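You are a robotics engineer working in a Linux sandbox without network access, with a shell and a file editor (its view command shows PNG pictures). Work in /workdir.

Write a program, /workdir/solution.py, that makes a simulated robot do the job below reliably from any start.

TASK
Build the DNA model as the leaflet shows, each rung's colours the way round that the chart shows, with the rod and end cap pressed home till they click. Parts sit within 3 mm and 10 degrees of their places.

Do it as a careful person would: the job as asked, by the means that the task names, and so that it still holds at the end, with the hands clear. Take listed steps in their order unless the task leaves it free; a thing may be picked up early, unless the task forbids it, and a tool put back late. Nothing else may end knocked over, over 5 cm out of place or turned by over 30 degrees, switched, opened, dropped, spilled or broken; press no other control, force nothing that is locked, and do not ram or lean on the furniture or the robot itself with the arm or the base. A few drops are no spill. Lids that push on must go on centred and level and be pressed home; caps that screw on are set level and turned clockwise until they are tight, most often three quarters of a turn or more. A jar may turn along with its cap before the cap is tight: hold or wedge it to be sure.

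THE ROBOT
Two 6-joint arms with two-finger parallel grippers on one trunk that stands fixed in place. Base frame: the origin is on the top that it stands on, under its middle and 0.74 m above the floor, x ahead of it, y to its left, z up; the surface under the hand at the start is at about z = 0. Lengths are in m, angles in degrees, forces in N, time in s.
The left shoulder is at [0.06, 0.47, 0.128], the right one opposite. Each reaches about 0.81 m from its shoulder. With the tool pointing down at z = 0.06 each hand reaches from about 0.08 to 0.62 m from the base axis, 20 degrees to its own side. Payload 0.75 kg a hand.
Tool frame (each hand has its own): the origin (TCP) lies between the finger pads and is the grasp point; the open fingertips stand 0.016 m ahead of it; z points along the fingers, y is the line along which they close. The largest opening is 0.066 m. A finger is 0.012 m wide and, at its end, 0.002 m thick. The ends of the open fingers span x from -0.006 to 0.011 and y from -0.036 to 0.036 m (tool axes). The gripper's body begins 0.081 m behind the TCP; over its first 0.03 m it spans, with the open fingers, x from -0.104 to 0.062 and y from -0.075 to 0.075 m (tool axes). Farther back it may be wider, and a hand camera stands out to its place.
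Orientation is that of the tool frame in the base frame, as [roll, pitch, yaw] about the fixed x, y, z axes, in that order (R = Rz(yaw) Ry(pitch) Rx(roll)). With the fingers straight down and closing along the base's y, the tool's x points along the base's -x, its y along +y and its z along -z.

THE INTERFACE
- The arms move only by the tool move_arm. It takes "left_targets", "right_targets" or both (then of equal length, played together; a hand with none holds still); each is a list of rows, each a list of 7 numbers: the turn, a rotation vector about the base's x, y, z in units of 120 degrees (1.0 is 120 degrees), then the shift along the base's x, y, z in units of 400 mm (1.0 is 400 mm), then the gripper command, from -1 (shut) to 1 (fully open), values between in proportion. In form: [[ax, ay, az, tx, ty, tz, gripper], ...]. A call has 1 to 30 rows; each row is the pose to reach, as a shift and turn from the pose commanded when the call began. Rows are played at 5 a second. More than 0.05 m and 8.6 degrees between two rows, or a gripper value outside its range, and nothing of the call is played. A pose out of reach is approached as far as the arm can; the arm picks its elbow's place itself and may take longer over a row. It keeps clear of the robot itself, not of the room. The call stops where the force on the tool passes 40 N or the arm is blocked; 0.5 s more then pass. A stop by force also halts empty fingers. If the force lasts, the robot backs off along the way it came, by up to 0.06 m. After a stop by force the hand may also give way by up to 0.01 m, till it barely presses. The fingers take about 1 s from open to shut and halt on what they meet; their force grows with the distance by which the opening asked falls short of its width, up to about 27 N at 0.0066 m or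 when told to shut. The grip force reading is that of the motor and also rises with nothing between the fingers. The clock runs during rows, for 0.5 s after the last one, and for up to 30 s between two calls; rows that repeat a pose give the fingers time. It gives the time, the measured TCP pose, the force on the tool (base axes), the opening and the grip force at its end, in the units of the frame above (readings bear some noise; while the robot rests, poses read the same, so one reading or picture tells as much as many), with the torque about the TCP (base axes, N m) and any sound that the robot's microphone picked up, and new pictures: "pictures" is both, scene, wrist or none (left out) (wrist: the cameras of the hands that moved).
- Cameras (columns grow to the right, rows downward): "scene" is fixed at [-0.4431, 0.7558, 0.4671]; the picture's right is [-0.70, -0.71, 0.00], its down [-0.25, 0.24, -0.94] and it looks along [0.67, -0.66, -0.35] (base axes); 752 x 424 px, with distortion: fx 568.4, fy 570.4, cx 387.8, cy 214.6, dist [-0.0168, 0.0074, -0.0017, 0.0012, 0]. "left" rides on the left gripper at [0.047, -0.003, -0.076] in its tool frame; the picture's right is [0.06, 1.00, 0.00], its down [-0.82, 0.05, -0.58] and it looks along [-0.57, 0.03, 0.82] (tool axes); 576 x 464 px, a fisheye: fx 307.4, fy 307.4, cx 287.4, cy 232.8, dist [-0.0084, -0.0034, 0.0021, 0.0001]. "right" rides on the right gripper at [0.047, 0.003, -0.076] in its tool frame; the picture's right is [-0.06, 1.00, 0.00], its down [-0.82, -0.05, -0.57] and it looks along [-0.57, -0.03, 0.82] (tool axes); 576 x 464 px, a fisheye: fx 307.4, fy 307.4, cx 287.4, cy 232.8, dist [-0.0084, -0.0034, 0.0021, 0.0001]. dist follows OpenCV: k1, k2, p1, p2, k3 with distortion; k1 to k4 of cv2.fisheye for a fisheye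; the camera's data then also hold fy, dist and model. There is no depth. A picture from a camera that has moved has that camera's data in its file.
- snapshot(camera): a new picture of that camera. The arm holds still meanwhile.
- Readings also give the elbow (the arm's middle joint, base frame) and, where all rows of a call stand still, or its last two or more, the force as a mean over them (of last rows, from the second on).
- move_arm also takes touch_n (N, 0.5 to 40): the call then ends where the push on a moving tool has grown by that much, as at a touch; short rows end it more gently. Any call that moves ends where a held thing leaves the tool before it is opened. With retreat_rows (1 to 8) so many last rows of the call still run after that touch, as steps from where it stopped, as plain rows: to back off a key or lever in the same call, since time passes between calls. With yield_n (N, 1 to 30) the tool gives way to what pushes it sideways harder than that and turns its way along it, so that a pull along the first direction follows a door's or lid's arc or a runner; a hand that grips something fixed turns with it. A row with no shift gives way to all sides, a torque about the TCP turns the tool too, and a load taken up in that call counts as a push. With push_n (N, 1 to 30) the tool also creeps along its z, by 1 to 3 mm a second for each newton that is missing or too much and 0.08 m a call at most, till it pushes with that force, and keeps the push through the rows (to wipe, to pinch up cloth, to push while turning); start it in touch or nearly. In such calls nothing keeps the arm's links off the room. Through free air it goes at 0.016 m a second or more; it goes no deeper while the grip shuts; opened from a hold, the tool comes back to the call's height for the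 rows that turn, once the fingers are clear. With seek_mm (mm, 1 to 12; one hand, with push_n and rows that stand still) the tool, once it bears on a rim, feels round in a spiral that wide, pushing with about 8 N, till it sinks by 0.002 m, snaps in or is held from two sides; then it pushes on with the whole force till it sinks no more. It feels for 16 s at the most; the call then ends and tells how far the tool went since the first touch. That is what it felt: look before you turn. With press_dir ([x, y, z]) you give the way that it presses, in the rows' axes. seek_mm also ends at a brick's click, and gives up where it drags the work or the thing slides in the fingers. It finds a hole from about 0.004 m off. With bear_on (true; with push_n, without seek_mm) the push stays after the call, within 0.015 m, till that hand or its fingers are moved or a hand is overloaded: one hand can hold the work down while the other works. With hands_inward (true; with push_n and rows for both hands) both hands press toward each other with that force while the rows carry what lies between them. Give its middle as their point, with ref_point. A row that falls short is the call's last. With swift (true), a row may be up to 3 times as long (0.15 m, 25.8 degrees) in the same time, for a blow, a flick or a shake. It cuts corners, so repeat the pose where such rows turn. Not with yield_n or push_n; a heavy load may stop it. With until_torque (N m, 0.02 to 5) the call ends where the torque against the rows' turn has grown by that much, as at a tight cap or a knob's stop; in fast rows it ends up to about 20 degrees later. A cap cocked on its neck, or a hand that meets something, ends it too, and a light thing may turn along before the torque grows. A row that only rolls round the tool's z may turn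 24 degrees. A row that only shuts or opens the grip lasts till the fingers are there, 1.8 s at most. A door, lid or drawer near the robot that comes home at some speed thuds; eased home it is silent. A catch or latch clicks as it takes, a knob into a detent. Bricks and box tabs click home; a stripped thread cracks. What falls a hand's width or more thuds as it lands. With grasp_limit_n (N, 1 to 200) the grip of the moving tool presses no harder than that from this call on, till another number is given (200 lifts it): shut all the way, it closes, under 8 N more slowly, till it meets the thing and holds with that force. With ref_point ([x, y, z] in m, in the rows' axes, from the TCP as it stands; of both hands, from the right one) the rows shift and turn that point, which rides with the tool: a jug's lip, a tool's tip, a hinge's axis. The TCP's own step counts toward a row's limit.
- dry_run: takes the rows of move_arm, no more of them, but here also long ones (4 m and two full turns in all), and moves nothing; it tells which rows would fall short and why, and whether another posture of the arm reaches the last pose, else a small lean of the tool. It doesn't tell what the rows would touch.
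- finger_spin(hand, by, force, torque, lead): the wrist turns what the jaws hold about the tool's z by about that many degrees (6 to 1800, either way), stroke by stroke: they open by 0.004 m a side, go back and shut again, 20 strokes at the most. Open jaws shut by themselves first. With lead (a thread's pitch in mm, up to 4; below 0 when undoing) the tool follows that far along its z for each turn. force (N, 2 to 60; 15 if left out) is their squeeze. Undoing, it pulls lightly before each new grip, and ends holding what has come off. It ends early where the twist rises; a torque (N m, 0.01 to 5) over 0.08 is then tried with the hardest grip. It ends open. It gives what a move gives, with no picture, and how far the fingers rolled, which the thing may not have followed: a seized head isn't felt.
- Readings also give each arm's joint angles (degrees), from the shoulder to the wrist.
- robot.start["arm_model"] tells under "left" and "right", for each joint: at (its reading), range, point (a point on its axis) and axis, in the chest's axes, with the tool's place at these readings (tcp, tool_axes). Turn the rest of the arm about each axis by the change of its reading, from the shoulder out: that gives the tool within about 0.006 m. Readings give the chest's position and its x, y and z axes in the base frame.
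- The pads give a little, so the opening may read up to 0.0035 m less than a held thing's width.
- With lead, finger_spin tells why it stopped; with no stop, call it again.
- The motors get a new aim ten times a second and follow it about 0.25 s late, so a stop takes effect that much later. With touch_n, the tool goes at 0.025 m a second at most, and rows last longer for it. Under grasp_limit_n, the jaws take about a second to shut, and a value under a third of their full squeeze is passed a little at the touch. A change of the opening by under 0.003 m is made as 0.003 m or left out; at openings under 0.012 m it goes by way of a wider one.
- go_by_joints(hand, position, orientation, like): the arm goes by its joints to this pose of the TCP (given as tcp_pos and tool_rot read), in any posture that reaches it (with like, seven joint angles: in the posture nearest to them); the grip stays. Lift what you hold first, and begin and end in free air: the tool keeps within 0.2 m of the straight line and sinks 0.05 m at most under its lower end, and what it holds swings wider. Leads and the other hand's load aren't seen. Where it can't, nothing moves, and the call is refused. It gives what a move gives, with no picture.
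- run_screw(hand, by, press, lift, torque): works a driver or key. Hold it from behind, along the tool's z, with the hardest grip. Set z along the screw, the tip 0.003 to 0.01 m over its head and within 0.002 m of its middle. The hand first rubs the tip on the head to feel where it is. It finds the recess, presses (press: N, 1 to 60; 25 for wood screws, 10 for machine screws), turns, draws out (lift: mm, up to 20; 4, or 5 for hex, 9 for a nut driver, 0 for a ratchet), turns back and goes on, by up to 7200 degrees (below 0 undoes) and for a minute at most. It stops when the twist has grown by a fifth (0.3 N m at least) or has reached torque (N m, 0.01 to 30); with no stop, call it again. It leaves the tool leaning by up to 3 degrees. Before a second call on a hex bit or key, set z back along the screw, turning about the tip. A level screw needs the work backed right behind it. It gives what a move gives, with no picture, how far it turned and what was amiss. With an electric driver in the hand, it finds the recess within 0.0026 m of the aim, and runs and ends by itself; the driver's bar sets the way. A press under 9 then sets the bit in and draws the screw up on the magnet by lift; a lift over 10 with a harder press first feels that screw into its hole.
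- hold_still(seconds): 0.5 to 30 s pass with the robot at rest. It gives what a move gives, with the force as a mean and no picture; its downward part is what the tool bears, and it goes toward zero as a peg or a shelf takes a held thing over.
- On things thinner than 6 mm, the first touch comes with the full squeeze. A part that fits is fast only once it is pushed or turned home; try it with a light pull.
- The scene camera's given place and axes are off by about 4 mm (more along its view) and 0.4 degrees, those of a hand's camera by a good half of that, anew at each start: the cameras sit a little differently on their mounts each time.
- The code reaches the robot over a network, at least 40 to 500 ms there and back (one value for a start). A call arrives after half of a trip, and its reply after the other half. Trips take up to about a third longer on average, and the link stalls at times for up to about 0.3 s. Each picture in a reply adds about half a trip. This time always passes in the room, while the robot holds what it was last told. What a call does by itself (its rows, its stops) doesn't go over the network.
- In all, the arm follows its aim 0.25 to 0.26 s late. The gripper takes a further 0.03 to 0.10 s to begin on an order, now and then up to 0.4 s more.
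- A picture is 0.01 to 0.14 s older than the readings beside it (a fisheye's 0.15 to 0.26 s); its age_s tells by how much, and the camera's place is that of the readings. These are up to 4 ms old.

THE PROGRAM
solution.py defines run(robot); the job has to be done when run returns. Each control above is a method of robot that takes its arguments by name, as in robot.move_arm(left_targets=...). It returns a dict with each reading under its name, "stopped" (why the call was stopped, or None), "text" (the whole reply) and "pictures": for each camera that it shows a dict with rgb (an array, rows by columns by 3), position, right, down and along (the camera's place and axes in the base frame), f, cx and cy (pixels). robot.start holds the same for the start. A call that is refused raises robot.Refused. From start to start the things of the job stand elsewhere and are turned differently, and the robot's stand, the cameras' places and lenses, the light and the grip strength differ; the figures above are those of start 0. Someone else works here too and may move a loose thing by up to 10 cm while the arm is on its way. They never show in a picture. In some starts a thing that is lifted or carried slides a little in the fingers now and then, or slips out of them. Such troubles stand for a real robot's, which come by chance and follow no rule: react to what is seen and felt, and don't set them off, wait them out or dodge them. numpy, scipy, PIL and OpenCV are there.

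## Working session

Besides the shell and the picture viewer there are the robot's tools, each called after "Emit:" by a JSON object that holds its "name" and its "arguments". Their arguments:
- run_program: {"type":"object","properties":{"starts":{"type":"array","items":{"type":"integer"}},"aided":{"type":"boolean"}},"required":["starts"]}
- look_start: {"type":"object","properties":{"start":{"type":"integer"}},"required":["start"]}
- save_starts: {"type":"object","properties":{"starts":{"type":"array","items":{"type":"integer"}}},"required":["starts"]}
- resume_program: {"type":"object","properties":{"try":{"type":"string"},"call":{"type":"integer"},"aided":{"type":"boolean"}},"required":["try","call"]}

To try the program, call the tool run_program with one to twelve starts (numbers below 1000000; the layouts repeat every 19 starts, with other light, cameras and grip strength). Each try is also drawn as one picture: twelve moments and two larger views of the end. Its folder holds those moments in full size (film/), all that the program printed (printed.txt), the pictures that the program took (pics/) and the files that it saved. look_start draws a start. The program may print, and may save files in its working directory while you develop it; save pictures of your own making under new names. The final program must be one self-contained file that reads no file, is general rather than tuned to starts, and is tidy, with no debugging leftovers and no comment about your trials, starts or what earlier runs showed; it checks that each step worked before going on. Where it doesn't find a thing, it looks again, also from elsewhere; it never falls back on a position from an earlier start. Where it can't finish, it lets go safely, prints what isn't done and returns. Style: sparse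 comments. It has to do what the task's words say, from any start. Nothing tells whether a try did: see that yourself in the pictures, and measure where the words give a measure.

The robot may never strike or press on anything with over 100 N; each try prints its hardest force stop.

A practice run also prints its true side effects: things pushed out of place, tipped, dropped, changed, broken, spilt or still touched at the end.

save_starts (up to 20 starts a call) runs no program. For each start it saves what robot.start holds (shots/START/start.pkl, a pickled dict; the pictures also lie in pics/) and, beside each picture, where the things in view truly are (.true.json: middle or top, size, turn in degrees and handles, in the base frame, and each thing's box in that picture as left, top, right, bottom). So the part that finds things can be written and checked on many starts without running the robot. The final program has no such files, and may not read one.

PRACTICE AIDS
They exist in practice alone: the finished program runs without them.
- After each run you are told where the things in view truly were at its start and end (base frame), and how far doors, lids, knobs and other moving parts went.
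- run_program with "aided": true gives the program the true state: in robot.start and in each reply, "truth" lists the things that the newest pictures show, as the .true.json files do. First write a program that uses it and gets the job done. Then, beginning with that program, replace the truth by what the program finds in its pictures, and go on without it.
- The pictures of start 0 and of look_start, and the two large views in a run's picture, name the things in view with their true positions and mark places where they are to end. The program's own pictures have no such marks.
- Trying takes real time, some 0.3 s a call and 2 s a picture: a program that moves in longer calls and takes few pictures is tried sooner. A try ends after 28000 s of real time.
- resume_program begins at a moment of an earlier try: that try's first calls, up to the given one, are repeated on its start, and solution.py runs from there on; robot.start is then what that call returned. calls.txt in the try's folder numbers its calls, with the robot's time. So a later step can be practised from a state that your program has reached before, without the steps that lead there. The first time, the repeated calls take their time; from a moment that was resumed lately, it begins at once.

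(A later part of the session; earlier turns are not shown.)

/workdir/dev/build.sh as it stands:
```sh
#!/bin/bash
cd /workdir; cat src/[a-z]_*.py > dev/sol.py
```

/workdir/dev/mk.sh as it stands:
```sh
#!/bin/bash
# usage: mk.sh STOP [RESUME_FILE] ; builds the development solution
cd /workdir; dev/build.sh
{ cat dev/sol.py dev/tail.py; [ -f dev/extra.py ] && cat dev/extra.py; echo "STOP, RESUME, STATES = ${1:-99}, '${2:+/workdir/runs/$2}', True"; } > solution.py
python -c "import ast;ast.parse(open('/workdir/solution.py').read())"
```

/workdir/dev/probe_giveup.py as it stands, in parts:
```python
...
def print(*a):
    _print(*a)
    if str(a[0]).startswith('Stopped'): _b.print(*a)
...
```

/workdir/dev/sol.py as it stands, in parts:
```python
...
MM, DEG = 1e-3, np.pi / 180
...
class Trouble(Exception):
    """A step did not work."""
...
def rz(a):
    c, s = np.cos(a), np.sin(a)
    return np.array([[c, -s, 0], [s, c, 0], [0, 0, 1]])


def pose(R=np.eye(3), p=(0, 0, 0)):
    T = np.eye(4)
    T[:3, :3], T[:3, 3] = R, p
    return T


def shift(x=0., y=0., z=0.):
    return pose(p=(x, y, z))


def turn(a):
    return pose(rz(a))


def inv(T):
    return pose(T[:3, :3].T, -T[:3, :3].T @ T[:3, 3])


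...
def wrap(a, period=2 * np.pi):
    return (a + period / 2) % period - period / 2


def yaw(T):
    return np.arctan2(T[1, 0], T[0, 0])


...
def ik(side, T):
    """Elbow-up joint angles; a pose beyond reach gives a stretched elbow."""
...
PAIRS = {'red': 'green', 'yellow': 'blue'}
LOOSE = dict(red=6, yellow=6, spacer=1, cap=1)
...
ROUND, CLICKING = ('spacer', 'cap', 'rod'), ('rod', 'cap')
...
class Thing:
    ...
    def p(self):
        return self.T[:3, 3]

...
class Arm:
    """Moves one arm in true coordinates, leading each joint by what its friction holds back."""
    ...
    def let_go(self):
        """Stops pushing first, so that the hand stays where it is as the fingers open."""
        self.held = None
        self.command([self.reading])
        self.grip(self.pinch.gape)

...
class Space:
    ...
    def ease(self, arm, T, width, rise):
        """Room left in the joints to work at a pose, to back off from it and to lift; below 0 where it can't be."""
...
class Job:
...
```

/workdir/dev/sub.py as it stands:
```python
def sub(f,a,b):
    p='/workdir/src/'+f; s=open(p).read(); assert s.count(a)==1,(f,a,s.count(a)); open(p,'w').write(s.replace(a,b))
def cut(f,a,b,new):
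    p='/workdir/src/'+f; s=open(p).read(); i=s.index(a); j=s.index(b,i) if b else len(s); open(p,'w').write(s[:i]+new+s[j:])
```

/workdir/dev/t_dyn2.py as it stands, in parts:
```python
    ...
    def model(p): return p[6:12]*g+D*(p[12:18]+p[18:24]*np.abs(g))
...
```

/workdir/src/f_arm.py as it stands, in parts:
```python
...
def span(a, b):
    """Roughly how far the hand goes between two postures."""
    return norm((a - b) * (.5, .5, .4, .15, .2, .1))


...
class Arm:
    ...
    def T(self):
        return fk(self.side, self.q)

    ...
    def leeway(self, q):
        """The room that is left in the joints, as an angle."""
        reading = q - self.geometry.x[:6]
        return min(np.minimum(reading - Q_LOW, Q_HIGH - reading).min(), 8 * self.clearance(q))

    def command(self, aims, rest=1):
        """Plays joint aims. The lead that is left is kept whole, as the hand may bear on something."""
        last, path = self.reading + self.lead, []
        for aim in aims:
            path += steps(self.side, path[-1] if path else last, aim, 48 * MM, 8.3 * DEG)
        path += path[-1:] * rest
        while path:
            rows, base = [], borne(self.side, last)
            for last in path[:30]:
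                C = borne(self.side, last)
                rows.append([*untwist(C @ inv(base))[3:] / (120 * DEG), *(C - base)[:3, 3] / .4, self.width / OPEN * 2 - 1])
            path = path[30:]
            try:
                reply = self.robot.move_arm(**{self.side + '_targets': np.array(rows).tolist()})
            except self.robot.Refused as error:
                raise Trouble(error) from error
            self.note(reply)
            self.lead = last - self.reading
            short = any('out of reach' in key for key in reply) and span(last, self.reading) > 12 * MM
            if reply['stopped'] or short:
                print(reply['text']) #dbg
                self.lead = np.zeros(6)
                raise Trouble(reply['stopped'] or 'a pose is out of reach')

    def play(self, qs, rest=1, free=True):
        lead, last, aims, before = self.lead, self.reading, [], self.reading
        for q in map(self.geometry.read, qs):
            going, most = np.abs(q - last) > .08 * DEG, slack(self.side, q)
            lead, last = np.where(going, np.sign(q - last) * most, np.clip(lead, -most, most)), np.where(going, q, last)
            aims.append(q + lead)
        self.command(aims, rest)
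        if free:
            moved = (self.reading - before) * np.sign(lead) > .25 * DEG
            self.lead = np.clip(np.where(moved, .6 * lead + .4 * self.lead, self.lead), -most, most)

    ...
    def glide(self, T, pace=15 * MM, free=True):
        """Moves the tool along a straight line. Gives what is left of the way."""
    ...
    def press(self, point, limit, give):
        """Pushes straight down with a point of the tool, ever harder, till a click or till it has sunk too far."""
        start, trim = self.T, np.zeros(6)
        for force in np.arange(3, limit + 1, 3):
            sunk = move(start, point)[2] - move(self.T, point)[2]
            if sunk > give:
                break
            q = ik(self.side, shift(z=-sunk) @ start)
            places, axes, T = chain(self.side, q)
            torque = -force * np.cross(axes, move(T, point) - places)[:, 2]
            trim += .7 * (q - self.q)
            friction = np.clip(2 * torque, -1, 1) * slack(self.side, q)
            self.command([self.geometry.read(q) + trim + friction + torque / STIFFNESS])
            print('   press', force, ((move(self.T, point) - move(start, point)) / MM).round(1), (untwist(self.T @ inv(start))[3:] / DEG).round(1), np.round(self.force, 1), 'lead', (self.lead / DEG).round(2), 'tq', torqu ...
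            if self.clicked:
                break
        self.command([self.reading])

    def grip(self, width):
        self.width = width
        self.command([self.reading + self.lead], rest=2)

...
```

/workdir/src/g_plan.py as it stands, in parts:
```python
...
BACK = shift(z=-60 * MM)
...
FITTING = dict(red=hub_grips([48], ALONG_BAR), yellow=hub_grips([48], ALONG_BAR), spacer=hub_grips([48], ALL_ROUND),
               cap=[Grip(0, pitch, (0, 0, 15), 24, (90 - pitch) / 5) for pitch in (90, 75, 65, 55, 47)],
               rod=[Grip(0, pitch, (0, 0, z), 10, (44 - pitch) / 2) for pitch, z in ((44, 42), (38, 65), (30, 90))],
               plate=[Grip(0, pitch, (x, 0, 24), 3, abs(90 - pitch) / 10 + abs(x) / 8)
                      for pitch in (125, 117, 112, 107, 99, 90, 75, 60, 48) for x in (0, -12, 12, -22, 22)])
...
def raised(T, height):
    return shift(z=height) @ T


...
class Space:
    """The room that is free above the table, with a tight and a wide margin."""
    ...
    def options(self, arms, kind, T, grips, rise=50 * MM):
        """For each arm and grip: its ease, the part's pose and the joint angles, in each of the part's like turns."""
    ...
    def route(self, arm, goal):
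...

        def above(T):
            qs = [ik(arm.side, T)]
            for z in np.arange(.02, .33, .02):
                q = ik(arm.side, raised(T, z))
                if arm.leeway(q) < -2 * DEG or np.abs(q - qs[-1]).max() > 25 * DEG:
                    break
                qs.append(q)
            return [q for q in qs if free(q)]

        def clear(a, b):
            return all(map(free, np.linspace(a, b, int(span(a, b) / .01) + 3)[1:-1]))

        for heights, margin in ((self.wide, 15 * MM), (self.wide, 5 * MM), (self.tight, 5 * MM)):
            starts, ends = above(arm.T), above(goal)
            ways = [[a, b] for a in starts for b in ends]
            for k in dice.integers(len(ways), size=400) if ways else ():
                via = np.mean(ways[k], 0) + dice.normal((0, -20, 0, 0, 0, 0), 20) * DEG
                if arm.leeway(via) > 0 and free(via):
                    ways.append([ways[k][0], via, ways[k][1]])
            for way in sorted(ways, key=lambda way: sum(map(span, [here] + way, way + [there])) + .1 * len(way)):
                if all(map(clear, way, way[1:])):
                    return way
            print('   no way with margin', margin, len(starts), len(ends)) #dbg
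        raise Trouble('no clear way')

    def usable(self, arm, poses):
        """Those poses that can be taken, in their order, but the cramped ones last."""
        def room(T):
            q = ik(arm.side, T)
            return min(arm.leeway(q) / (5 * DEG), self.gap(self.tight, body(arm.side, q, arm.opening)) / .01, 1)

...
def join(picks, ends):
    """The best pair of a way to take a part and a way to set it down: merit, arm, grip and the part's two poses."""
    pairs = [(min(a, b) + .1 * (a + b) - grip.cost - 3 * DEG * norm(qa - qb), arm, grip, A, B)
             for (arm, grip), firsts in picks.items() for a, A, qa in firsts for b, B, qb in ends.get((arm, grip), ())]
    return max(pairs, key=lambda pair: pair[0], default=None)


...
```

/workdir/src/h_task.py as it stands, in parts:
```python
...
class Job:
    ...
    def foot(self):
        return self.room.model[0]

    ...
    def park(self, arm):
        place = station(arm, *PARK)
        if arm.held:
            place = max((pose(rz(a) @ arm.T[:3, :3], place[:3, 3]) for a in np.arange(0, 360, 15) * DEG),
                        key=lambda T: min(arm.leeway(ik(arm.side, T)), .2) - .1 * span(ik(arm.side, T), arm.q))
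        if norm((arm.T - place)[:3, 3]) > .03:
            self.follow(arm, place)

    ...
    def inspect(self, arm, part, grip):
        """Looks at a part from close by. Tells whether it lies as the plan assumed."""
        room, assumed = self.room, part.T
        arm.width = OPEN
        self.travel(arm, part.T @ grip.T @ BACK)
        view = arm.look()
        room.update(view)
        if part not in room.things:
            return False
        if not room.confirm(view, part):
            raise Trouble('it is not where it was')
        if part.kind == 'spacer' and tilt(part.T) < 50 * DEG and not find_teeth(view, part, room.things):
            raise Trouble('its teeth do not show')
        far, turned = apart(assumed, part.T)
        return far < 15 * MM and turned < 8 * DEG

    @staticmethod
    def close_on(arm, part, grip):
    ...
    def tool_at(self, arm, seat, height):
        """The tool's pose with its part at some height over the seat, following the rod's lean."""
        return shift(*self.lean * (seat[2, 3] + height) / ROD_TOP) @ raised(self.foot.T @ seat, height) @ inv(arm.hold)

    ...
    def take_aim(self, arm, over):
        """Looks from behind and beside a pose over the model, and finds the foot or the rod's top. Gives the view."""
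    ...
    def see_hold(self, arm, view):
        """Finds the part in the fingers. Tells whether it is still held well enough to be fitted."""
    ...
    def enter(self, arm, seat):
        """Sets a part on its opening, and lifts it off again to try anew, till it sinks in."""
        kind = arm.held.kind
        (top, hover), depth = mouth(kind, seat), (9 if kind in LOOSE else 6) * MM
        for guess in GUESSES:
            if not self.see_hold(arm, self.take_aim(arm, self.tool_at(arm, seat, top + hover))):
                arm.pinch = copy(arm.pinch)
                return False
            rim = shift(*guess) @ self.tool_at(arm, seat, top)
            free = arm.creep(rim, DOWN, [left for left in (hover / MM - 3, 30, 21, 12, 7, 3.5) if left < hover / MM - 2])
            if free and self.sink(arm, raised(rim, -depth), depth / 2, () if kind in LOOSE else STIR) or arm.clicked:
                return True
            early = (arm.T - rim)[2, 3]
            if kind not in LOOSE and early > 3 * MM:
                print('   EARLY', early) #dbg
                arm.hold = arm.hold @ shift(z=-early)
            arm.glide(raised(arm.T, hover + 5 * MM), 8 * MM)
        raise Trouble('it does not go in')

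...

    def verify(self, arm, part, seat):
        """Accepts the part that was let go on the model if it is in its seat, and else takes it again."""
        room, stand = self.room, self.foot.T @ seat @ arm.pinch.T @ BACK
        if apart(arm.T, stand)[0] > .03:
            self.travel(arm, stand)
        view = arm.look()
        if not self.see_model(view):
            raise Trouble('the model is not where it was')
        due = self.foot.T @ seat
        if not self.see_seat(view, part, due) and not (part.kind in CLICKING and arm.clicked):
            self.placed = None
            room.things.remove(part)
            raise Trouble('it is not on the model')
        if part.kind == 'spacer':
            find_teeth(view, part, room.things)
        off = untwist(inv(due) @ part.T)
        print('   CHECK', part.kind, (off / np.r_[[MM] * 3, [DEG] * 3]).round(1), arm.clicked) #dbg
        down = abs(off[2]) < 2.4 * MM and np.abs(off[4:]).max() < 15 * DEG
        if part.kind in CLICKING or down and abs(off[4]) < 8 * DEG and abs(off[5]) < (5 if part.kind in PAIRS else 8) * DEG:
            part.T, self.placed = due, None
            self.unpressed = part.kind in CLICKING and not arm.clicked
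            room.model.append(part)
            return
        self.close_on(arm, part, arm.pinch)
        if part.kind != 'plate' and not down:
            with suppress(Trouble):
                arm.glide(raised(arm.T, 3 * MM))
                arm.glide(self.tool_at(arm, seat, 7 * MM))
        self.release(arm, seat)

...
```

```bash
cd /workdir/dev; cat > q.py <<'EOF'
from sub import *
sub('f_arm.py','''        lead, last, aims, before = self.lead, self.reading, [], self.reading
        for q in map(self.geometry.read, qs):
''','''        lead, last, aims, before = self.lead, self.reading, [], self.reading
        path = np.unwrap([before, *map(self.geometry.read, qs)], axis=0)[1:]
        if np.abs(path).max() > 177 * DEG:
            raise Trouble('the wrist is at its end')
        for q in path:
''')
sub('f_arm.py','''            q = ik(self.side, shift(z=-sunk) @ start)
''','''            q = self.q + wrap(ik(self.side, shift(z=-sunk) @ start) - self.q)
''')
sub('f_arm.py','''    def command(self, aims, rest=1):
''','''    def reaches(self, *poses):
        return all(self.leeway(ik(self.side, T)) > -2 * DEG for T in poses)

    def command(self, aims, rest=1):
''')
sub('g_plan.py','''        def above(T):
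            qs = [ik(arm.side, T)]
            for z in np.arange(.02, .33, .02):
                q = ik(arm.side, raised(T, z))
                if arm.leeway(q) < -2 * DEG or''','''        def above(T, least=-2 * DEG):
            qs = [ik(arm.side, T)]
            for z in np.arange(.02, .33, .02):
                q = ik(arm.side, raised(T, z))
                if arm.leeway(q) < least or''')
sub('g_plan.py','''            starts, ends = above(arm.T), above(goal)
''','''            starts, ends = above(arm.T), above(goal)
            if not starts and heights is self.tight:
                starts = above(arm.T if arm.held else arm.T @ BACK, -5.5 * DEG)
''')
sub('h_task.py','''            place = max((pose(rz(a) @ arm.T[:3, :3], place[:3, 3]) for a in np.arange(0, 360, 15) * DEG),
                        key=lambda T: min(arm.leeway(ik(arm.side, T)), .2) - .1 * span(ik(arm.side, T), arm.q))
''','''            places = [pose(rz(a) @ arm.T[:3, :3], place[:3, 3]) for a in np.arange(0, 360, 15) * DEG]
            places.sort(key=lambda T: span(ik(arm.side, T), arm.q))
            place = (Space(self.room, [arm.held]).usable(arm, places) + [place])[0]
''')
sub('h_task.py','''        return far < 15 * MM and turned < 8 * DEG
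''','''        return far < 15 * MM and turned < 8 * DEG and arm.reaches(part.T @ grip.T)
''')
sub('h_task.py','''            if not self.see_hold(arm, self.take_aim(arm, self.tool_at(arm, seat, top + hover))):
                arm.pinch''','''            firm = self.see_hold(arm, self.take_aim(arm, self.tool_at(arm, seat, top + hover)))
            if not firm or kind in LOOSE and not arm.reaches(*(self.tool_at(arm, seat, z) for z in (top, 0))):
                arm.pinch''')
cut('h_task.py','''        if part.kind in CLICKING or down and''','''        if part.kind != 'plate' and not down:''','''        sits = part.kind in CLICKING or down and np.abs(off[4:]).max() < 8 * DEG
        exact = sits and (part.kind not in PAIRS or abs(off[5]) < 5 * DEG)
        reached = arm.reaches(part.T @ arm.pinch.T, part.T @ arm.pinch.T @ BACK)
        if not exact and not reached and self.change_grip(part, seat):
            return
        if exact or sits and not reached:
            part.T, self.placed = due, None
            self.unpressed = part.kind in CLICKING and not arm.clicked
            room.model.append(part)
            return
        if not reached:
            raise Trouble('it sits askew and out of reach')
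        arm.glide(part.T @ arm.pinch.T @ BACK)
        self.close_on(arm, part, arm.pinch)
''')
sub('h_task.py','''    def verify(self, arm, part, seat):
''','''    def change_grip(self, part, seat):
        """Chooses a grip with which a part on the model can be turned into its seat. Tells whether there is one."""
        space = Space(self.room, [part] + self.room.model[2:3])
        way = join(*(space.options(self.arms, part.kind, T, FITTING[part.kind], 10 * MM) for T in (part.T, self.foot.T @ seat)))
        if way:
            _, arm, arm.pinch, _, place = way
            self.placed = arm, part, pose(rz(yaw(inv(self.foot.T) @ place)), seat[:3, 3])
        print('   REGRIP', way and (way[0] / DEG, arm.side, arm.pinch.name)) #dbg
        return way is not None

    def verify(self, arm, part, seat):
''')
EOF
python q.py; sed -n '/def verify/,/def push_home/p' ../src/h_task.py; ./mk.sh 99; ls ../runs/047_start106/ck*; grep STEP ../runs/047_start106/log.txt
```

```text
    def verify(self, arm, part, seat):
        """Accepts the part that was let go on the model if it is in its seat, and else takes it again."""
        room, stand = self.room, self.foot.T @ seat @ arm.pinch.T @ BACK
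        if apart(arm.T, stand)[0] > .03:
            self.travel(arm, stand)
        view = arm.look()
        if not self.see_model(view):
            raise Trouble('the model is not where it was')
        due = self.foot.T @ seat
        if not self.see_seat(view, part, due) and not (part.kind in CLICKING and arm.clicked):
            self.placed = None
            room.things.remove(part)
            raise Trouble('it is not on the model')
        if part.kind == 'spacer':
            find_teeth(view, part, room.things)
        off = untwist(inv(due) @ part.T)
        print('   CHECK', part.kind, (off / np.r_[[MM] * 3, [DEG] * 3]).round(1), arm.clicked) #dbg
        down = abs(off[2]) < 2.4 * MM and np.abs(off[4:]).max() < 15 * DEG
        sits = part.kind in CLICKING or down and np.abs(off[4:]).max() < 8 * DEG
        exact = sits and (part.kind not in PAIRS or abs(off[5]) < 5 * DEG)
        reached = arm.reaches(part.T @ arm.pinch.T, part.T @ arm.pinch.T @ BACK)
        if not exact and not reached and self.change_grip(part, seat):
            return
        if exact or sits and not reached:
            part.T, self.placed = due, None
            self.unpressed = part.kind in CLICKING and not arm.clicked
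            room.model.append(part)
            return
        if not reached:
            raise Trouble('it sits askew and out of reach')
        arm.glide(part.T @ arm.pinch.T @ BACK)
        self.close_on(arm, part, arm.pinch)
        if part.kind != 'plate' and not down:
            with suppress(Trouble):
                arm.glide(raised(arm.T, 3 * MM))
                arm.glide(self.tool_at(arm, seat, 7 * MM))
        self.release(arm, seat)

    def push_home(self, part):
../runs/047_start106/ck00.pkl
../runs/047_start106/ck01.pkl
../runs/047_start106/ck02.pkl
../runs/047_start106/ck03.pkl
../runs/047_start106/ck04.pkl
../runs/047_start106/ck05.pkl
../runs/047_start106/ck06.pkl
../runs/047_start106/ck07.pkl
../runs/047_start106/ck08.pkl
../runs/047_start106/ck09.pkl
STEP 0 plate after call 50 t 95
STEP 1 rod after call 72 t 138
STEP 2 spacer after call 99 t 177
STEP 3 red after call 146 t 262
STEP 4 red after call 190 t 341
STEP 5 yellow after call 233 t 429
STEP 6 yellow after call 258 t 474
STEP 7 yellow after call 299 t 535
STEP 8 red after call 343 t 613
STEP 9 yellow after call 369 t 661
```

```bash
cd /workdir; cat dev/probe_turn.py; echo ------; cat dev/probe_slip.py; grep -h "plan .* ends" runs/03[3-9]*/log.txt runs/04*/log.txt | awk '{print $4}' | sort -n | uniq -c | tr '\n' ';'; dev/mk.sh 12 047_start106/ck09.pkl
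```

```text
def _upset(self, kind, rests):
    room = self.room; SYMMETRY['spacer'] = 24
    part = sorted(room.of(kind), key=lambda t: norm(t.p - (.3, 0, 0)))[0]
    for r in rests:
        grips = TURNING[kind]
        space = Space(room, [part]); picks = space.options(self.arms, kind, part.T, grips)
        holds = [key for key in picks if (r @ key[1].T)[2, 2] < -.55]
        holds.sort(key=lambda key: -max(p[0] for p in picks[key]))
        ways = (join(picks, space.options([a], kind, S, [g])) for a, g, S in islice(lay_bys(room, space, part, r, holds[:3], range(0, 360, 45)), 500) if r is not LYING or space.options([a], kind, S, TURNING[kind][4:]))
        best = max(islice(filter(None, ways), 30), key=lambda w: w[0], default=None)
        if not best: print('NO UPSET', kind); break
        _, arm, grip, part.T, place = best
        print('UPSET', kind, arm.side, grip.name, round(best[0] / DEG), place[:3, 3].round(3))
        arm.width = OPEN; self.travel(arm, part.T @ grip.T @ BACK)
        if tilt(part.T) < .5: room.confirm(arm.look(), part)
        try:
            self.pick(arm, part, grip)
            self.travel(arm, raised(place @ inv(arm.hold), 30 * MM)); arm.creep(place @ inv(arm.hold), DOWN, (14, 6, 0)); arm.let_go(); arm.glide(arm.T @ BACK)
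        except Trouble as e: print('PROBE TROUBLE', e); arm.held = None; break
    for arm in self.arms: self.park(arm)
    if part in room.things: room.things.remove(part)
    SYMMETRY['spacer'] = 2
def _build(self):
    room = self.room; robot = _J['robot']
    if not room.model:
        self.survey()
        k = int(abs(self.foot.p[0]) * 1e6) % 2
        two = [LYING, OVERTURNED]
        self._upset('cap', two[:1 + k]); self._upset('spacer', two[:2 - k])
        _pk.dump((_plain(self, {}), 0, robot.n), open('ck00.pkl', 'wb')); print('CK', robot.n)
    self.search()
    print('TRUTH', [(t['name'], t['centre'], t['tilt']) for t in robot.truth if t['tilt'] > 4])
    for kind in ('cap', 'spacer'):
        for _ in range(7):
            try:
                for part in room.of(*LOOSE):
                    if part.fallen and part in room.things: self.examine(part)
                part = room.of(kind)[0]
                if tilt(part.T) < .5: break
                space = Space(room, [part])
                _, arm, grip, part.T, place = set_down(room, space, part, space.options(self.arms, kind, part.T, TURNING[kind]))
                print('TURN', kind, arm.side, grip.name, round(tilt(part.T) / DEG), round(tilt(place) / DEG), place[:3, 3].round(3))
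                ok = self.inspect(arm, part, grip)
                if ok: self.pick(arm, part, grip); self.lay(arm, place)
            except (Trouble, IndexError) as e: print('TROUBLE', e); self.recover()
        print('FINAL', kind, [(t['name'], t['centre'], t['tilt']) for t in robot.truth if kind in t['name']])
Job.build, Job._upset = _build, _upset
------
_pick, _command = Job.pick, Arm.command
_D = dict(arm=None, rows=0, count=0, dice=None)
def _pick2(self, arm, part, grip):
    if part in self.room.stored and not _D.get(part.kind):
        _D[part.kind] = True
        self.close_on(arm, part, grip); self.room.stored.remove(part)
        arm.glide(raised(arm.T, (16 if part.kind == 'plate' else 28) * MM), 5 * MM)
        arm.grip(grip.width + 6 * MM); arm.glide(arm.T @ shift(z=-.025)); arm.grip(0)
        raise Trouble('dropped')
    _pick(self, arm, part, grip)
    if _D['dice'] is None: _D['dice'] = np.random.default_rng(int(abs(self.foot.p[0]) * 1e7))
    chance = dict(red=.2, yellow=.2, spacer=.3, cap=.4).get(part.kind, 0)
    if _D['count'] < 5 and _D['dice'].random() < chance:
        _D.update(arm=arm, rows=int(_D['dice'].integers(3, 9)), count=_D['count'] + 1)
def _command2(self, aims, rest=1):
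    if _D['arm'] is not self or not self.held or len(aims) < 2:
        return _command(self, aims, rest)
    if len(aims) < _D['rows']:
        _D['rows'] = max(_D['rows'] - len(aims), 2)
        return _command(self, aims, rest)
    n = _D['rows']; _D['arm'] = None
    _command(self, aims[:max(n - 2, 1)], 0)
    self.width = self.opening + 8 * MM
    _command(self, aims[max(n - 2, 1):n] or aims[-1:], 2)
    print('DROP', self.held.kind, self.held.p.round(3))
    self.grip(0)
    self.lead = np.zeros(6)
    raise Trouble('dropped')
Job.pick, Arm.command = _pick2, _command2
def note_trouble(kind, error):
    _J.setdefault('troubles', []).append('%d:%s:%s' % (_J['robot'].n, kind, str(error)[:30]))
    print('TRUE', _tower())
    if len(_J['troubles']) > 16: raise _Stop()
      2 4;      5 5;      5 6;      4 7;      4 8;      2 10;      4 12;      2 13;      2 14;   1191 15;
```

Emit:
{"name": "resume_program", "arguments": {"try": "047_start106", "call": 369, "aided": true}}

```text
start 106: the program ran to its end; ended at 889 s after 129 calls; force stops 0; side effects: none; picture: runs/048_start106/film.png
truly, at the start (base frame, m): model foot middle [0.44, -0.051, 0.017], turned -84.0 degrees; black spacer middle [0.255, 0.352, 0.01], turned -116.0 degrees; red and green rung middle [0.244, -0.268, 0.012], turned -163.0 degrees; red and green rung middle [0.143, 0.295, 0.012], turned 118.0 degrees; yellow and blue rung middle [0.222, -0.04, 0.012], turned 27.0 degrees; yellow and blue rung middle [0.448, 0.11, 0.012], turned -8.0 degrees; yellow and blue rung middle [0.431, -0.32, 0.012], turned 4.0 degrees; red and green rung middle [0.227, 0.086, 0.012], turned -105.0 degrees; yellow and blue rung middle [0.416, -0.182, 0.012], turned 179.0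 degrees; red and green rung middle [0.434, 0.432, 0.012], turned -65.0 degrees; red and green rung middle [0.302, 0.237, 0.012], turned -22.0 degrees; yellow and blue rung middle [0.278, -0.174, 0.012], turned 13.0 degrees; yellow and blue rung middle [0.429, -0.247, 0.012], turned -1.0 degrees; red and green rung middle [0.274, -0.422, 0.012], turned -77.0 degrees; name plate middle [0.386, -0.43, 0.043], turned 15.0 degrees; centre rod middle [0.456, -0.411, 0.13], turned -75.0 degrees
truly, at the end (base frame, m): model foot middle [0.44, -0.051, 0.017], turned -84.0 degrees; black spacer middle [0.44, -0.051, 0.04], turned -119.0 degrees; red and green rung middle [0.44, -0.051, 0.073], turned 133.0 degrees; red and green rung middle [0.44, -0.051, 0.185], turned 24.0 degrees; yellow and blue rung middle [0.44, -0.051, 0.089], turned -10.0 degrees; yellow and blue rung middle [0.44, -0.051, 0.121], turned -118.0 degrees; yellow and blue rung middle [0.431, -0.32, 0.012], turned 4.0 degrees; red and green rung middle [0.44, -0.051, 0.057], turned -82.0 degrees; yellow and blue rung middle [0.44, -0.051, 0.105], turned -154.0 degrees; red and green rung middle [0.434, 0.432, 0.012], turned -65.0 degrees; red and green rung middle [0.44, -0.051, 0.169], turned -12.0 degrees; yellow and blue rung middle [0.44, -0.051, 0.153], turned 132.0 degrees; yellow and blue rung middle [0.429, -0.247, 0.012], turned -1.0 degrees; red and green rung middle [0.44, -0.051, 0.137], turned 97.0 degrees; name plate middle [0.394, -0.055, 0.028], turned 96.0 degrees; centre rod middle [0.44, -0.051, 0.134], turned -9.0 degrees
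12 steps;
```

```bash
cd /workdir; grep -v "   glide" runs/048_start106/log.txt | head -40 | cut -c1-220; grep -n -A14 "CHECK" runs/048_start106/log.txt | head -40 | cut -c1-200
```

```text
TRUE foot [0.44, -0.051] -84 | nam:z11,a180,t0,d46 bla:z30,a325,t0,d0 red:z46,a2,t0,d0 red:z62,a217,t0,d0 yel:z78,a72,t0,d0 yel:z94,a288,t0,d0 yel:z110,a324,t0,d0 cen:z12,a75,t0,d0 red:z126,a180,t0,d0
STEP 9 yellow after call 369 t 661
  plan yellow ends 7 merit -3
  move yellow right (184, 90, (0, 0, 12.5)) [ 0.28  -0.178  0.   ] [ 0.212 -0.192  0.   ] False
   373 fit yellow share 0.60 103 [ 0.6  0.9  0.1  0.   0.  -0.2]
   MARKS yellow [np.float64(1.0), np.float64(1.0)]
   opening 0.0267 [ 0.5  0.5  0.5 -0.2  0.3  0.4]
  plan yellow ends 7 merit 2
  move yellow left (169, 48, (0, 0, 12.5)) [ 0.212 -0.192  0.   ] [ 0.443 -0.056  0.142] True
   moved yellow [ 0.22  -0.191 -0.   ] False
   389 fit yellow share 0.68 113 [-0.  -0.  -0.1 -0.  -0.   0. ]
   MARKS yellow [np.float64(1.0), np.float64(0.8125)]
   opening 0.0264 [ 0.5 -0.4  0.5  0.3  0.   0.4]
   top [-1.  1.] 0.59 0.43 44
   398 fit yellow share 0.82 93 [ 0.9  0.2  0.7 -0.7 -1.5  0.1]
   HOLD yellow True [ 0.4 -0.5  1.3 -0.4  1.6 -0.2]
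   SINK yellow [0.6 0.2 1.9]
   SINK yellow [ 0.2 -0.5  2.3]
   411 fit foot share 0.65 215 [-0.4 -0.4 -0.8  0.1  0.   2.7]
   411 fit yellow share 0.76 0 [-0.1 -0.  -0.  -0.7 -0.   3.7]
   THERE yellow 0.245 0.276
   CHECK yellow [-0.1 -0.  -0.  -0.7 -0.   3.7] False
TRUE foot [0.44, -0.051] -84 | nam:z11,a180,t0,d46 bla:z30,a325,t0,d0 red:z46,a2,t0,d0 red:z62,a217,t0,d0 yel:z78,a74,t0,d0 yel:z94,a290,t0,d0 yel:z110,a327,t0,d0 cen:z12,a75,t0,d0 red:z126,a183,t0,d0 yel:z142,a219,t0,d0
STEP 10 red after call 411 t 737
  plan red ends 15 merit 7
  move red left (184, 60, (0, 0, 12.5)) [0.307 0.233 0.   ] [0.308 0.192 0.   ] False
   414 fit red share 0.79 132 [ 0.2  0.5 -0.1  0.   0.  -0. ]
   MARKS red [np.float64(0.9375), np.float64(0.9375)]
   opening 0.0267 [ 0.4 -0.2  0.9  0.1 -0.1 -0.3]
  plan red ends 15 merit 14
  move red right (11, 48, (0, 0, 12.5)) [0.307 0.191 0.   ] [ 0.443 -0.056  0.157] True
   432 fit red share 0.83 162 [-1.1 -1.3  0.   0.  -0.  -0.4]
   MARKS red [np.float64(0.8125), np.float64(1.0)]
   opening 0.0267 [ 1.6 -1.1  1.2  0.5  0.6 -0.2]
   top [-0.5  -0.75] 0.49 0.27 45
   441 fit red share 0.85 113 [ 2.1  0.2  1.1  0.2 -0.1 -0.4]
   HOLD red True [-0.5 -0.2  0.6  0.1  0.5 -0.4]
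   SINK red [-0.5 -0.1  3.2]
   SINK red [1.  0.8 2.8]
   454 fit foot share 0.68 291 [ 0.4  0.4 -0.4  0.1  0.1  1.4]
49:   CHECK yellow [-0.1 -0.  -0.  -0.7 -0.   3.7] False
50-TRUE foot [0.44, -0.051] -84 | nam:z11,a180,t0,d46 bla:z30,a325,t0,d0 red:z46,a2,t0,d0 red:z62,a217,t0,d0 yel:z78,a74,t0,d0 yel:z94,a290,t0,d0 yel:z110,a327,t0,d0 cen:z12,a75,t0,d0 red:z126,a183,t0
51-STEP 10 red after call 411 t 737
52-  plan red ends 15 merit 7
53-  move red left (184, 60, (0, 0, 12.5)) [0.307 0.233 0.   ] [0.308 0.192 0.   ] False
54-   glide left 40 [ 0.1 -2.2  2.2] 0.42 [-0.4 -0.2 -4. ] [ 0.12 -0.7  -0.33  0.13  0.1  -0.2 ]
55-   414 fit red share 0.79 132 [ 0.2  0.5 -0.1  0.   0.  -0. ]
56-   MARKS red [np.float64(0.9375), np.float64(0.9375)]
57-   glide left 44 [-0.8  1.5 -3.3] 0.4 [ 3.9 -2.2 -1. ] [-0.24 -0.61  0.33 -0.11 -0.1   0.2 ]
58-   glide left 11 [ 0.8 -1.   1.2] 0.33 [ 1.2 -0.5  2.3] [-0.27  0.74  0.16 -0.01  0.04  0.02]
59-   glide left 4 [-0.1 -0.5  0.5] 0.38 [ 1.8 -0.4  2.2] [-0.27  0.65  0.33  0.01 -0.1  -0.2 ]
60-   glide left 4 [ 0.3 -0.5  0.9] 0.37 [ 3.8 -2.7 -2.1] [-0.27 -0.66  0.2   0.13  0.04 -0.17]
61-   opening 0.0267 [ 0.4 -0.2  0.9  0.1 -0.1 -0.3]
62-   glide left 20 [ 2.2 -1.3  0.4] 0.22 [ 0.3  0.4 -3. ] [-0.08 -0.64 -0.33  0.1   0.1  -0.2 ]
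63-   glide left 16 [-1.1  0.1 -0. ] 0.56 [-0.1 -0.9  1.6] [ 0.17  0.57  0.33 -0.01 -0.1   0.2 ]
--
97:   CHECK red [-0.7 -0.3  0.6  1.5 -0.  -0.1] False
98-TRUE foot [0.44, -0.051] -84 | nam:z11,a180,t0,d46 red:z46,a2,t0,d0 red:z62,a217,t0,d0 yel:z78,a74,t0,d0 yel:z94,a290,t0,d0 yel:z110,a326,t0,d0 cen:z12,a75,t0,d0 red:z126,a181,t0,d0 yel:z142,a217,t
99-STEP 11 red after call 454 t 810
100-  plan red ends 15 merit 9
101-  move red left (4, 60, (0, 0, 12.5)) [0.148 0.292 0.   ] [0.148 0.224 0.   ] False
102-   glide right 60 [0.5 1.1 1.4] 0.17 [-3.2 -6.6 -4. ] [ 0.22  0.77 -0.33  0.13  0.1  -0.2 ]
103-   458 fit red share 0.84 143 [-0.3 -0.6 -0.1  0.   0.   0. ]
104-   MARKS red [np.float64(0.9375), np.float64(0.9375)]
105-   glide left 46 [-0.7  0.1 -0.8] 0.28 [ 0.2 -0.8  2. ] [-0.27  0.55  0.33 -0.13 -0.1   0.04]
106-   glide left 8 [-0.6  0.1  0.2] 0.22 [1.7 0.4 1.7] [-0.27  0.48  0.33 -0.13 -0.1  -0.2 ]
107-   glide left 5 [-0.4  0.3  0.4] 0.28 [ 2.4 -0.1  1.2] [-0.27  0.47  0.33 -0.13 -0.1  -0.2 ]
108-   glide left 4 [ 0.5 -0.4  0.6] 0.35 [ 1.8 -0.9  1.6] [-0.25  0.54  0.22 -0.07  0.04 -0.09]
109-   opening 0.0267 [ 0.5 -0.3  1.3  0.1 -0.1 -0.3]
110-   glide left 20 [ 0.7 -1.2  0.3] 0.08 [-0.2  0.2 -2.7] [-0.18 -0.46 -0.33 -0.09  0.1  -0.09]
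111-   glide left 15 [ 0.9  1.7 -1.1] 0.34 [0.5 0.  1. ] [-0.17  0.59  0.33  0.13 -0.1  -0.06]
--
145:   CHECK red [ 0.1 -0.2 -0.2  0.3 -0.3 -0.2] False
146-TRUE foot [0.44, -0.051] -84 | nam:z11,a180,t0,d46 red:z46,a2,t0,d0 red:z62,a217,t0,d0 yel:z78,a74,t0,d0 yel:z94,a290,t0,d0 yel:z109,a326,t0,d0 cen:z12,a75,t0,d0 red:z125,a181,t0,d0 yel:z141,a216,
147-STEP 12 yellow after call 498 t 888
148-END foot [0.44, -0.051] -84 | nam:z11,a180,t0,d46 red:z46,a2,t0,d0 red:z62,a217,t0,d0 yel:z78,a74,t0,d0 yel:z94,a290,t0,d0 yel:z109,a326,t0,d0 cen:z12,a75,t0,d0 red:z125,a181,t0,d0 yel:z141,a216,t
```

```bash
cd /workdir; cat > dev/extra.py <<'EOF'
_release, _reaches = Job.release, Arm.reaches
_D = dict(dice=None, done=[], deny=False)
def _release2(self, arm, seat):
    if _D['dice'] is None: _D['dice'] = np.random.default_rng(int(abs(self.foot.p[0]) * 1e7))
    part, dice = arm.held, _D['dice']
    if part.kind not in ('red', 'yellow', 'spacer') or part in _D['done'] or dice.random() < .4:
        _D['done'].append(part)
        return _release(self, arm, seat)
    _D['done'].append(part)
    a = dice.choice((7, 12, 20, 35, 60)) * dice.choice((1, -1))
    turned = seat @ turn(a * DEG)
    T = self.tool_at(arm, turned, 5 * MM)
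    if Space(self.room, [part] + self.room.model[2:3]).ease(arm, T, arm.pinch.gape, 10 * MM) < 0 or abs(ik(arm.side, T) - ik(arm.side, self.tool_at(arm, seat, 0))).max() > 2:
        return _release(self, arm, seat)
    print('TURNED', part.kind, a)
    height = (part.T - self.foot.T @ seat)[2, 3]
    for left in np.linspace(height, 12 * MM, int(height / .07) + 2)[1:]:
        arm.glide(self.tool_at(arm, seat, left), 6 * MM)
    for f in (.25, .5, .75, 1):
        arm.glide(self.tool_at(arm, seat @ turn(a * DEG * f), 12 * MM), 6 * MM)
    arm.glide(T, 3 * MM)
    self.placed = arm, part, seat
    arm.let_go(); arm.glide(arm.T @ BACK)
    if dice.random() < .6:
        _D['deny'] = True
        arm.shunned += [arm.q, ik(arm.side, T)]
def _reaches2(self, *poses):
    deny, _D['deny'] = _D['deny'], False
    return not deny and _reaches(self, *poses)
Job.release, Arm.reaches = _release2, _reaches2
EOF
dev/mk.sh 99
```

```text
(no output)
```

Emit:
{"name": "run_program", "arguments": {"starts": [87,76,81,84], "aided": true}}

```text
start 87: the program ran to its end; ended at 1336 s after 795 calls; force stops 0; side effects: none; picture: runs/049_start87/film.png
truly, at the start (base frame, m): model foot middle [0.44, -0.051, 0.017], turned -84.0 degrees; black spacer middle [0.255, 0.352, 0.01], turned -116.0 degrees; red and green rung middle [0.244, -0.268, 0.012], turned -163.0 degrees; red and green rung middle [0.143, 0.295, 0.012], turned 118.0 degrees; yellow and blue rung middle [0.222, -0.04, 0.012], turned 27.0 degrees; yellow and blue rung middle [0.448, 0.11, 0.012], turned -8.0 degrees; yellow and blue rung middle [0.431, -0.32, 0.012], turned 4.0 degrees; red and green rung middle [0.227, 0.086, 0.012], turned -105.0 degrees; yellow and blue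 rung middle [0.416, -0.182, 0.012], turned 179.0 degrees; red and green rung middle [0.434, 0.432, 0.012], turned -65.0 degrees; red and green rung middle [0.302, 0.237, 0.012], turned -22.0 degrees; yellow and blue rung middle [0.278, -0.174, 0.012], turned 13.0 degrees; yellow and blue rung middle [0.429, -0.247, 0.012], turned -1.0 degrees; red and green rung middle [0.274, -0.422, 0.012], turned -77.0 degrees; name plate middle [0.386, -0.43, 0.043], turned 15.0 degrees; centre rod middle [0.456, -0.411, 0.13], turned -75.0 degrees
truly, at the end (base frame, m): model foot middle [0.441, -0.051, 0.017], turned -84.0 degrees; black spacer middle [0.441, -0.051, 0.04], turned -120.0 degrees; red and green rung middle [0.441, -0.051, 0.073], turned 131.0 degrees; red and green rung middle [0.441, -0.05, 0.185], turned 23.0 degrees; yellow and blue rung middle [0.441, -0.051, 0.089], turned -12.0 degrees; yellow and blue rung middle [0.441, -0.051, 0.121], turned -119.0 degrees; yellow and blue rung middle [0.441, -0.051, 0.217], turned -85.0 degrees; red and green rung middle [0.441, -0.051, 0.057], turned -86.0 degrees; yellow and blue rung middle [0.441, -0.051, 0.105], turned -156.0 degrees; red and green rung middle [0.441, -0.051, 0.233], turned -49.0 degrees; red and green rung middle [0.441, -0.05, 0.169], turned -12.0 degrees; yellow and blue rung middle [0.442, -0.051, 0.153], turned 132.0 degrees; yellow and blue rung middle [0.441, -0.05, 0.201], turned 59.0 degrees; red and green rung middle [0.441, -0.051, 0.137], turned 96.0 degrees; name plate middle [0.396, -0.056, 0.028], turned 97.0 degrees; end cap middle [0.441, -0.051, 0.254], turned 25.0 degrees
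16 steps;

start 76: the program ran to its end; ended at 1227 s after 724 calls; force stops 0; side effects: none; picture: runs/049_start76/film.png
truly, at the start (base frame, m): model foot middle [0.131, -0.013, 0.017], turned 101.0 degrees; black spacer middle [0.362, 0.131, 0.01], turned -149.0 degrees; red and green rung middle [0.141, -0.232, 0.012], turned -167.0 degrees; red and green rung middle [0.349, 0.361, 0.012], turned -85.0 degrees; yellow and blue rung middle [0.152, 0.183, 0.012], turned 5.0 degrees; yellow and blue rung middle [0.317, 0.044, 0.012], turned -9.0 degrees; yellow and blue rung middle [0.34, -0.511, 0.012], turned -34.0 degrees; red and green rung middle [0.179, 0.115, 0.012], turned 3.0 degrees; yellow and blue rung middle [0.303, -0.082, 0.012], turned -58.0 degrees; red and green rung middle [0.202, 0.267, 0.012], turned -1.0 degrees; red and green rung middle [0.324, 0.19, 0.012], turned 0.0 degrees; yellow and blue rung middle [0.116, -0.151, 0.012], turned -2.0 degrees; yellow and blue rung middle [0.314, -0.206, 0.012], turned 166.0 degrees; red and green rung middle [0.029, -0.345, 0.012], turned 2.0 degrees; name plate middle [0.238, -0.363, 0.043], turned -13.0 degrees; centre rod middle [0.309, -0.38, 0.13], turned -103.0 degrees
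truly, at the end (base frame, m): model foot middle [0.131, -0.013, 0.017], turned 101.0 degrees; black spacer middle [0.131, -0.013, 0.04], turned -114.0 degrees; red and green rung middle [0.131, -0.013, 0.073], turned -43.0 degrees; red and green rung middle [0.131, -0.013, 0.185], turned -152.0 degrees; yellow and blue rung middle [0.131, -0.013, 0.105], turned 29.0 degrees; yellow and blue rung middle [0.131, -0.013, 0.217], turned 98.0 degrees; yellow and blue rung middle [0.131, -0.013, 0.153], turned -42.0 degrees; red and green rung middle [0.131, -0.013, 0.057], turned 102.0 degrees; yellow and blue rung middle [0.131, -0.013, 0.121], turned 65.0 degrees; red and green rung middle [0.131, -0.013, 0.169], turned 173.0 degrees; red and green rung middle [0.131, -0.013, 0.137], turned -79.0 degrees; yellow and blue rung middle [0.131, -0.013, 0.089], turned 174.0 degrees; yellow and blue rung middle [0.131, -0.013, 0.201], turned -117.0 degrees; red and green rung middle [0.131, -0.013, 0.233], turned 134.0 degrees; name plate middle [0.176, -0.004, 0.028], turned -79.0 degrees; end cap middle [0.131, -0.013, 0.254], turned 177.0 degrees
16 steps;

start 81: the program ran to its end; ended at 1013 s after 597 calls; force stops 0; side effects: none; picture: runs/049_start81/film.png
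truly, at the start (base frame, m): model foot middle [0.139, 0.046, 0.017], turned -90.0 degrees; black spacer middle [0.251, 0.345, 0.01], turned -87.0 degrees; red and green rung middle [0.232, -0.214, 0.012], turned -14.0 degrees; red and green rung middle [0.406, 0.276, 0.012], turned -126.0 degrees; yellow and blue rung middle [0.251, 0.273, 0.012], turned 3.0 degrees; yellow and blue rung middle [0.404, 0.172, 0.012], turned 174.0 degrees; yellow and blue rung middle [0.376, -0.272, 0.012], turned -3.0 degrees; red and green rung middle [0.251, 0.187, 0.012], turned -25.0 degrees; yellow and blue rung middle [0.383, -0.119, 0.012], turned -13.0 degrees; red and green rung middle [0.408, 0.403, 0.012], turned 179.0 degrees; red and green rung middle [0.364, 0.031, 0.012], turned -111.0 degrees; yellow and blue rung middle [0.162, -0.103, 0.012], turned 149.0 degrees; yellow and blue rung middle [0.389, -0.195, 0.012], turned -1.0 degrees; red and green rung middle [0.201, -0.377, 0.012], turned -103.0 degrees; name plate middle [0.336, -0.356, 0.043], turned -6.0 degrees; centre rod middle [0.408, -0.363, 0.13], turned -96.0 degrees
truly, at the end (base frame, m): model foot middle [0.139, 0.046, 0.017], turned -90.0 degrees; black spacer middle [0.139, 0.047, 0.04], turned -124.0 degrees; red and green rung middle [0.139, 0.046, 0.073], turned 128.0 degrees; red and green rung middle [0.139, 0.046, 0.185], turned 17.0 degrees; yellow and blue rung middle [0.139, 0.047, 0.105], turned -161.0 degrees; yellow and blue rung middle [0.139, 0.046, 0.153], turned 126.0 degrees; yellow and blue rung middle [0.139, 0.046, 0.217], turned -91.0 degrees; red and green rung middle [0.139, 0.047, 0.057], turned -87.0 degrees; yellow and blue rung middle [0.139, 0.046, 0.089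], turned -17.0 degrees; red and green rung middle [0.139, 0.046, 0.233], turned -54.0 degrees; red and green rung middle [0.139, 0.046, 0.169], turned -18.0 degrees; yellow and blue rung middle [0.139, 0.047, 0.121], turned -126.0 degrees; yellow and blue rung middle [0.139, 0.046, 0.201], turned 52.0 degrees; red and green rung middle [0.139, 0.046, 0.137], turned 90.0 degrees; name plate middle [0.093, 0.047, 0.028], turned -90.0 degrees; end cap middle [0.139, 0.046, 0.254], turned -117.0 degrees
16 steps;

start 84: the program ran to its end; ended at 1352 s after 804 calls; force stops 0; side effects: none; picture: runs/049_start84/film.png
truly, at the start (base frame, m): model foot middle [0.333, -0.13, 0.017], turned -92.0 degrees; black spacer middle [0.338, 0.345, 0.01], turned 111.0 degrees; red and green rung middle [0.108, -0.185, 0.012], turned 97.0 degrees; red and green rung middle [0.428, 0.333, 0.012], turned -75.0 degrees; yellow and blue rung middle [0.22, 0.196, 0.012], turned 0.0 degrees; yellow and blue rung middle [0.406, 0.058, 0.012], turned -150.0 degrees; yellow and blue rung middle [0.404, -0.499, 0.012], turned 127.0 degrees; red and green rung middle [0.269, 0.098, 0.012], turned -9.0 degrees; yellow and blue rung middle [0.474, -0.135, 0.012], turned -107.0 degrees; red and green rung middle [0.117, 0.285, 0.012], turned 17.0 degrees; red and green rung middle [0.358, 0.205, 0.012], turned 20.0 degrees; yellow and blue rung middle [0.178, -0.051, 0.012], turned -90.0 degrees; yellow and blue rung middle [0.454, -0.254, 0.012], turned -2.0 degrees; red and green rung middle [0.245, -0.343, 0.012], turned -108.0 degrees; name plate middle [0.389, -0.387, 0.043], turned 1.0 degrees; centre rod middle [0.462, -0.386, 0.13], turned -89.0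 degrees
truly, at the end (base frame, m): model foot middle [0.333, -0.13, 0.017], turned -92.0 degrees; black spacer middle [0.333, -0.13, 0.04], turned 52.0 degrees; red and green rung middle [0.333, -0.13, 0.057], turned -92.0 degrees; red and green rung middle [0.333, -0.13, 0.233], turned -56.0 degrees; yellow and blue rung middle [0.333, -0.13, 0.217], turned -91.0 degrees; yellow and blue rung middle [0.333, -0.13, 0.089], turned -21.0 degrees; yellow and blue rung middle [0.333, -0.13, 0.105], turned -165.0 degrees; red and green rung middle [0.333, -0.13, 0.137], turned 87.0 degrees; yellow and blue rung middle [0.333, -0.13, 0.153], turned 123.0 degrees; red and green rung middle [0.333, -0.13, 0.185], turned 16.0 degrees; red and green rung middle [0.333, -0.13, 0.169], turned -20.0 degrees; yellow and blue rung middle [0.333, -0.13, 0.121], turned -129.0 degrees; yellow and blue rung middle [0.333, -0.13, 0.201], turned 54.0 degrees; red and green rung middle [0.333, -0.13, 0.073], turned 124.0 degrees; name plate middle [0.288, -0.128, 0.028], turned 88.0 degrees; centre rod middle [0.333, -0.13, 0.134], turned -47.0 degrees
16 steps; ['190:red:stopped in row 3 (right hand): the held thing left the tool; the comma']
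```

```bash
cd /workdir; for s in 87 76 81 84; do echo "== $s"; grep "TURNED\|REGRIP\|CHECK\|TROUBLE" runs/049_start$s/log.txt | awk '/TURNED/{printf "\n%s", $0; on=1; next} on{ if($1=="CHECK"){s=$0; sub(/.*\[/,"",s); sub(/\].*/,"",s); n=split(s,a," "); printf " | z%s a%s", a[3], a[6]; if (a[6]<5 && a[6]>-5 && a[3]<2.4) on=0} else printf " |%s", $0 }' | sed 's/np.float64//g' | cut -c1-250; echo; done
```

```text
== 87

TURNED yellow 12 | z3.7 a18.1 |   REGRIP ((13.384996182555902), 'left', (-11, 48, (0, 0, 12.5))) | z3.4 a18.4 | z0.5 a-3.7
TURNED yellow 12 | z3.2 a15.6 |   REGRIP ((11.322261030009052), 'right', (169, 48, (0, 0, 12.5))) | z3.4 a15.5 | z-0.4 a0.9
TURNED yellow 12 | z2.9 a9.9 | z-0.1 a-0.2
TURNED red 12 | z4.6 a10.7 |   REGRIP ((16.980232701933485), 'left', (184, 48, (0, 0, 12.5))) | z4. a11.1 | z-0. a-0.5

== 76

TURNED spacer -7 | z3.8 a-18. |   REGRIP ((16.809020339458836), 'right', (108, 48, (0, 0, 12.5))) | z4.4 a-16. | z0.1 a-0.
TURNED red -7 | z3.4 a-5.2 |   REGRIP ((4.9370681915341965), 'right', (17, 48, (0, 0, 12.5))) | z3.5 a-5.3 | z-0.4 a0.4
TURNED red -35 | z1.4 a-34.9 | z-0. a0.3
TURNED yellow 7 | z2.6 a5.1 |   REGRIP ((15.422444727970074), 'left', (176, 48, (0, 0, 12.5))) | z2.7 a5. | z-0.1 a2.9
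TURNED yellow -60 | z2.6 a-60.3 | z0.3 a0.8
TURNED yellow 12 | z3.6 a12. | z-0.6 a-0.2
TURNED red -60 | z1.4 a-59.1 |   REGRIP ((8.045737154556363), 'right', (4, 48, (0, 0, 12.5))) | z1.9 a-61.7 | z0.6 a1.9
TURNED red -7 | z0.2 a2.7
TURNED yellow 7 | z3.5 a8.2 | z-0.6 a-3.
TURNED red -35 | z3.6 a-35.3 |   REGRIP ((13.923935073872036), 'left', (191, 48, (0, 0, 12.5))) | z3.5 a-35.4 | z0.7 a-3.6

== 81

TURNED red -35 | z3.5 a-35.4 | z0.1 a-0.8
TURNED yellow -35 | z4.8 a-34.1 | z0.1 a2.1
TURNED yellow 35 | z3.8 a35.3 |   REGRIP ((11.690840029549344), 'left', (-11, 48, (0, 0, 12.5))) | z3.7 a35.2 | z0.4 a0.1

== 84

TURNED yellow -35 | z3.9 a-35.3 |   REGRIP ((11.635724215851507), 'right', (176, 48, (0, 0, 12.5))) | z3.9 a-35.2 | z-0.1 a-0.3
TURNED yellow -20 | z6.1 a-20.2 |   REGRIP ((8.7224023080011), 'right', (17, 48, (0, 0, 12.5))) | z6.8 a-20.2 | z-0.3 a-1.5
TURNED red -60 | z3.6 a-59.8 |   REGRIP ((11.41762146138131), 'right', (191, 48, (0, 0, 12.5))) | z3.3 a-60. | z0.2 a0.7
```

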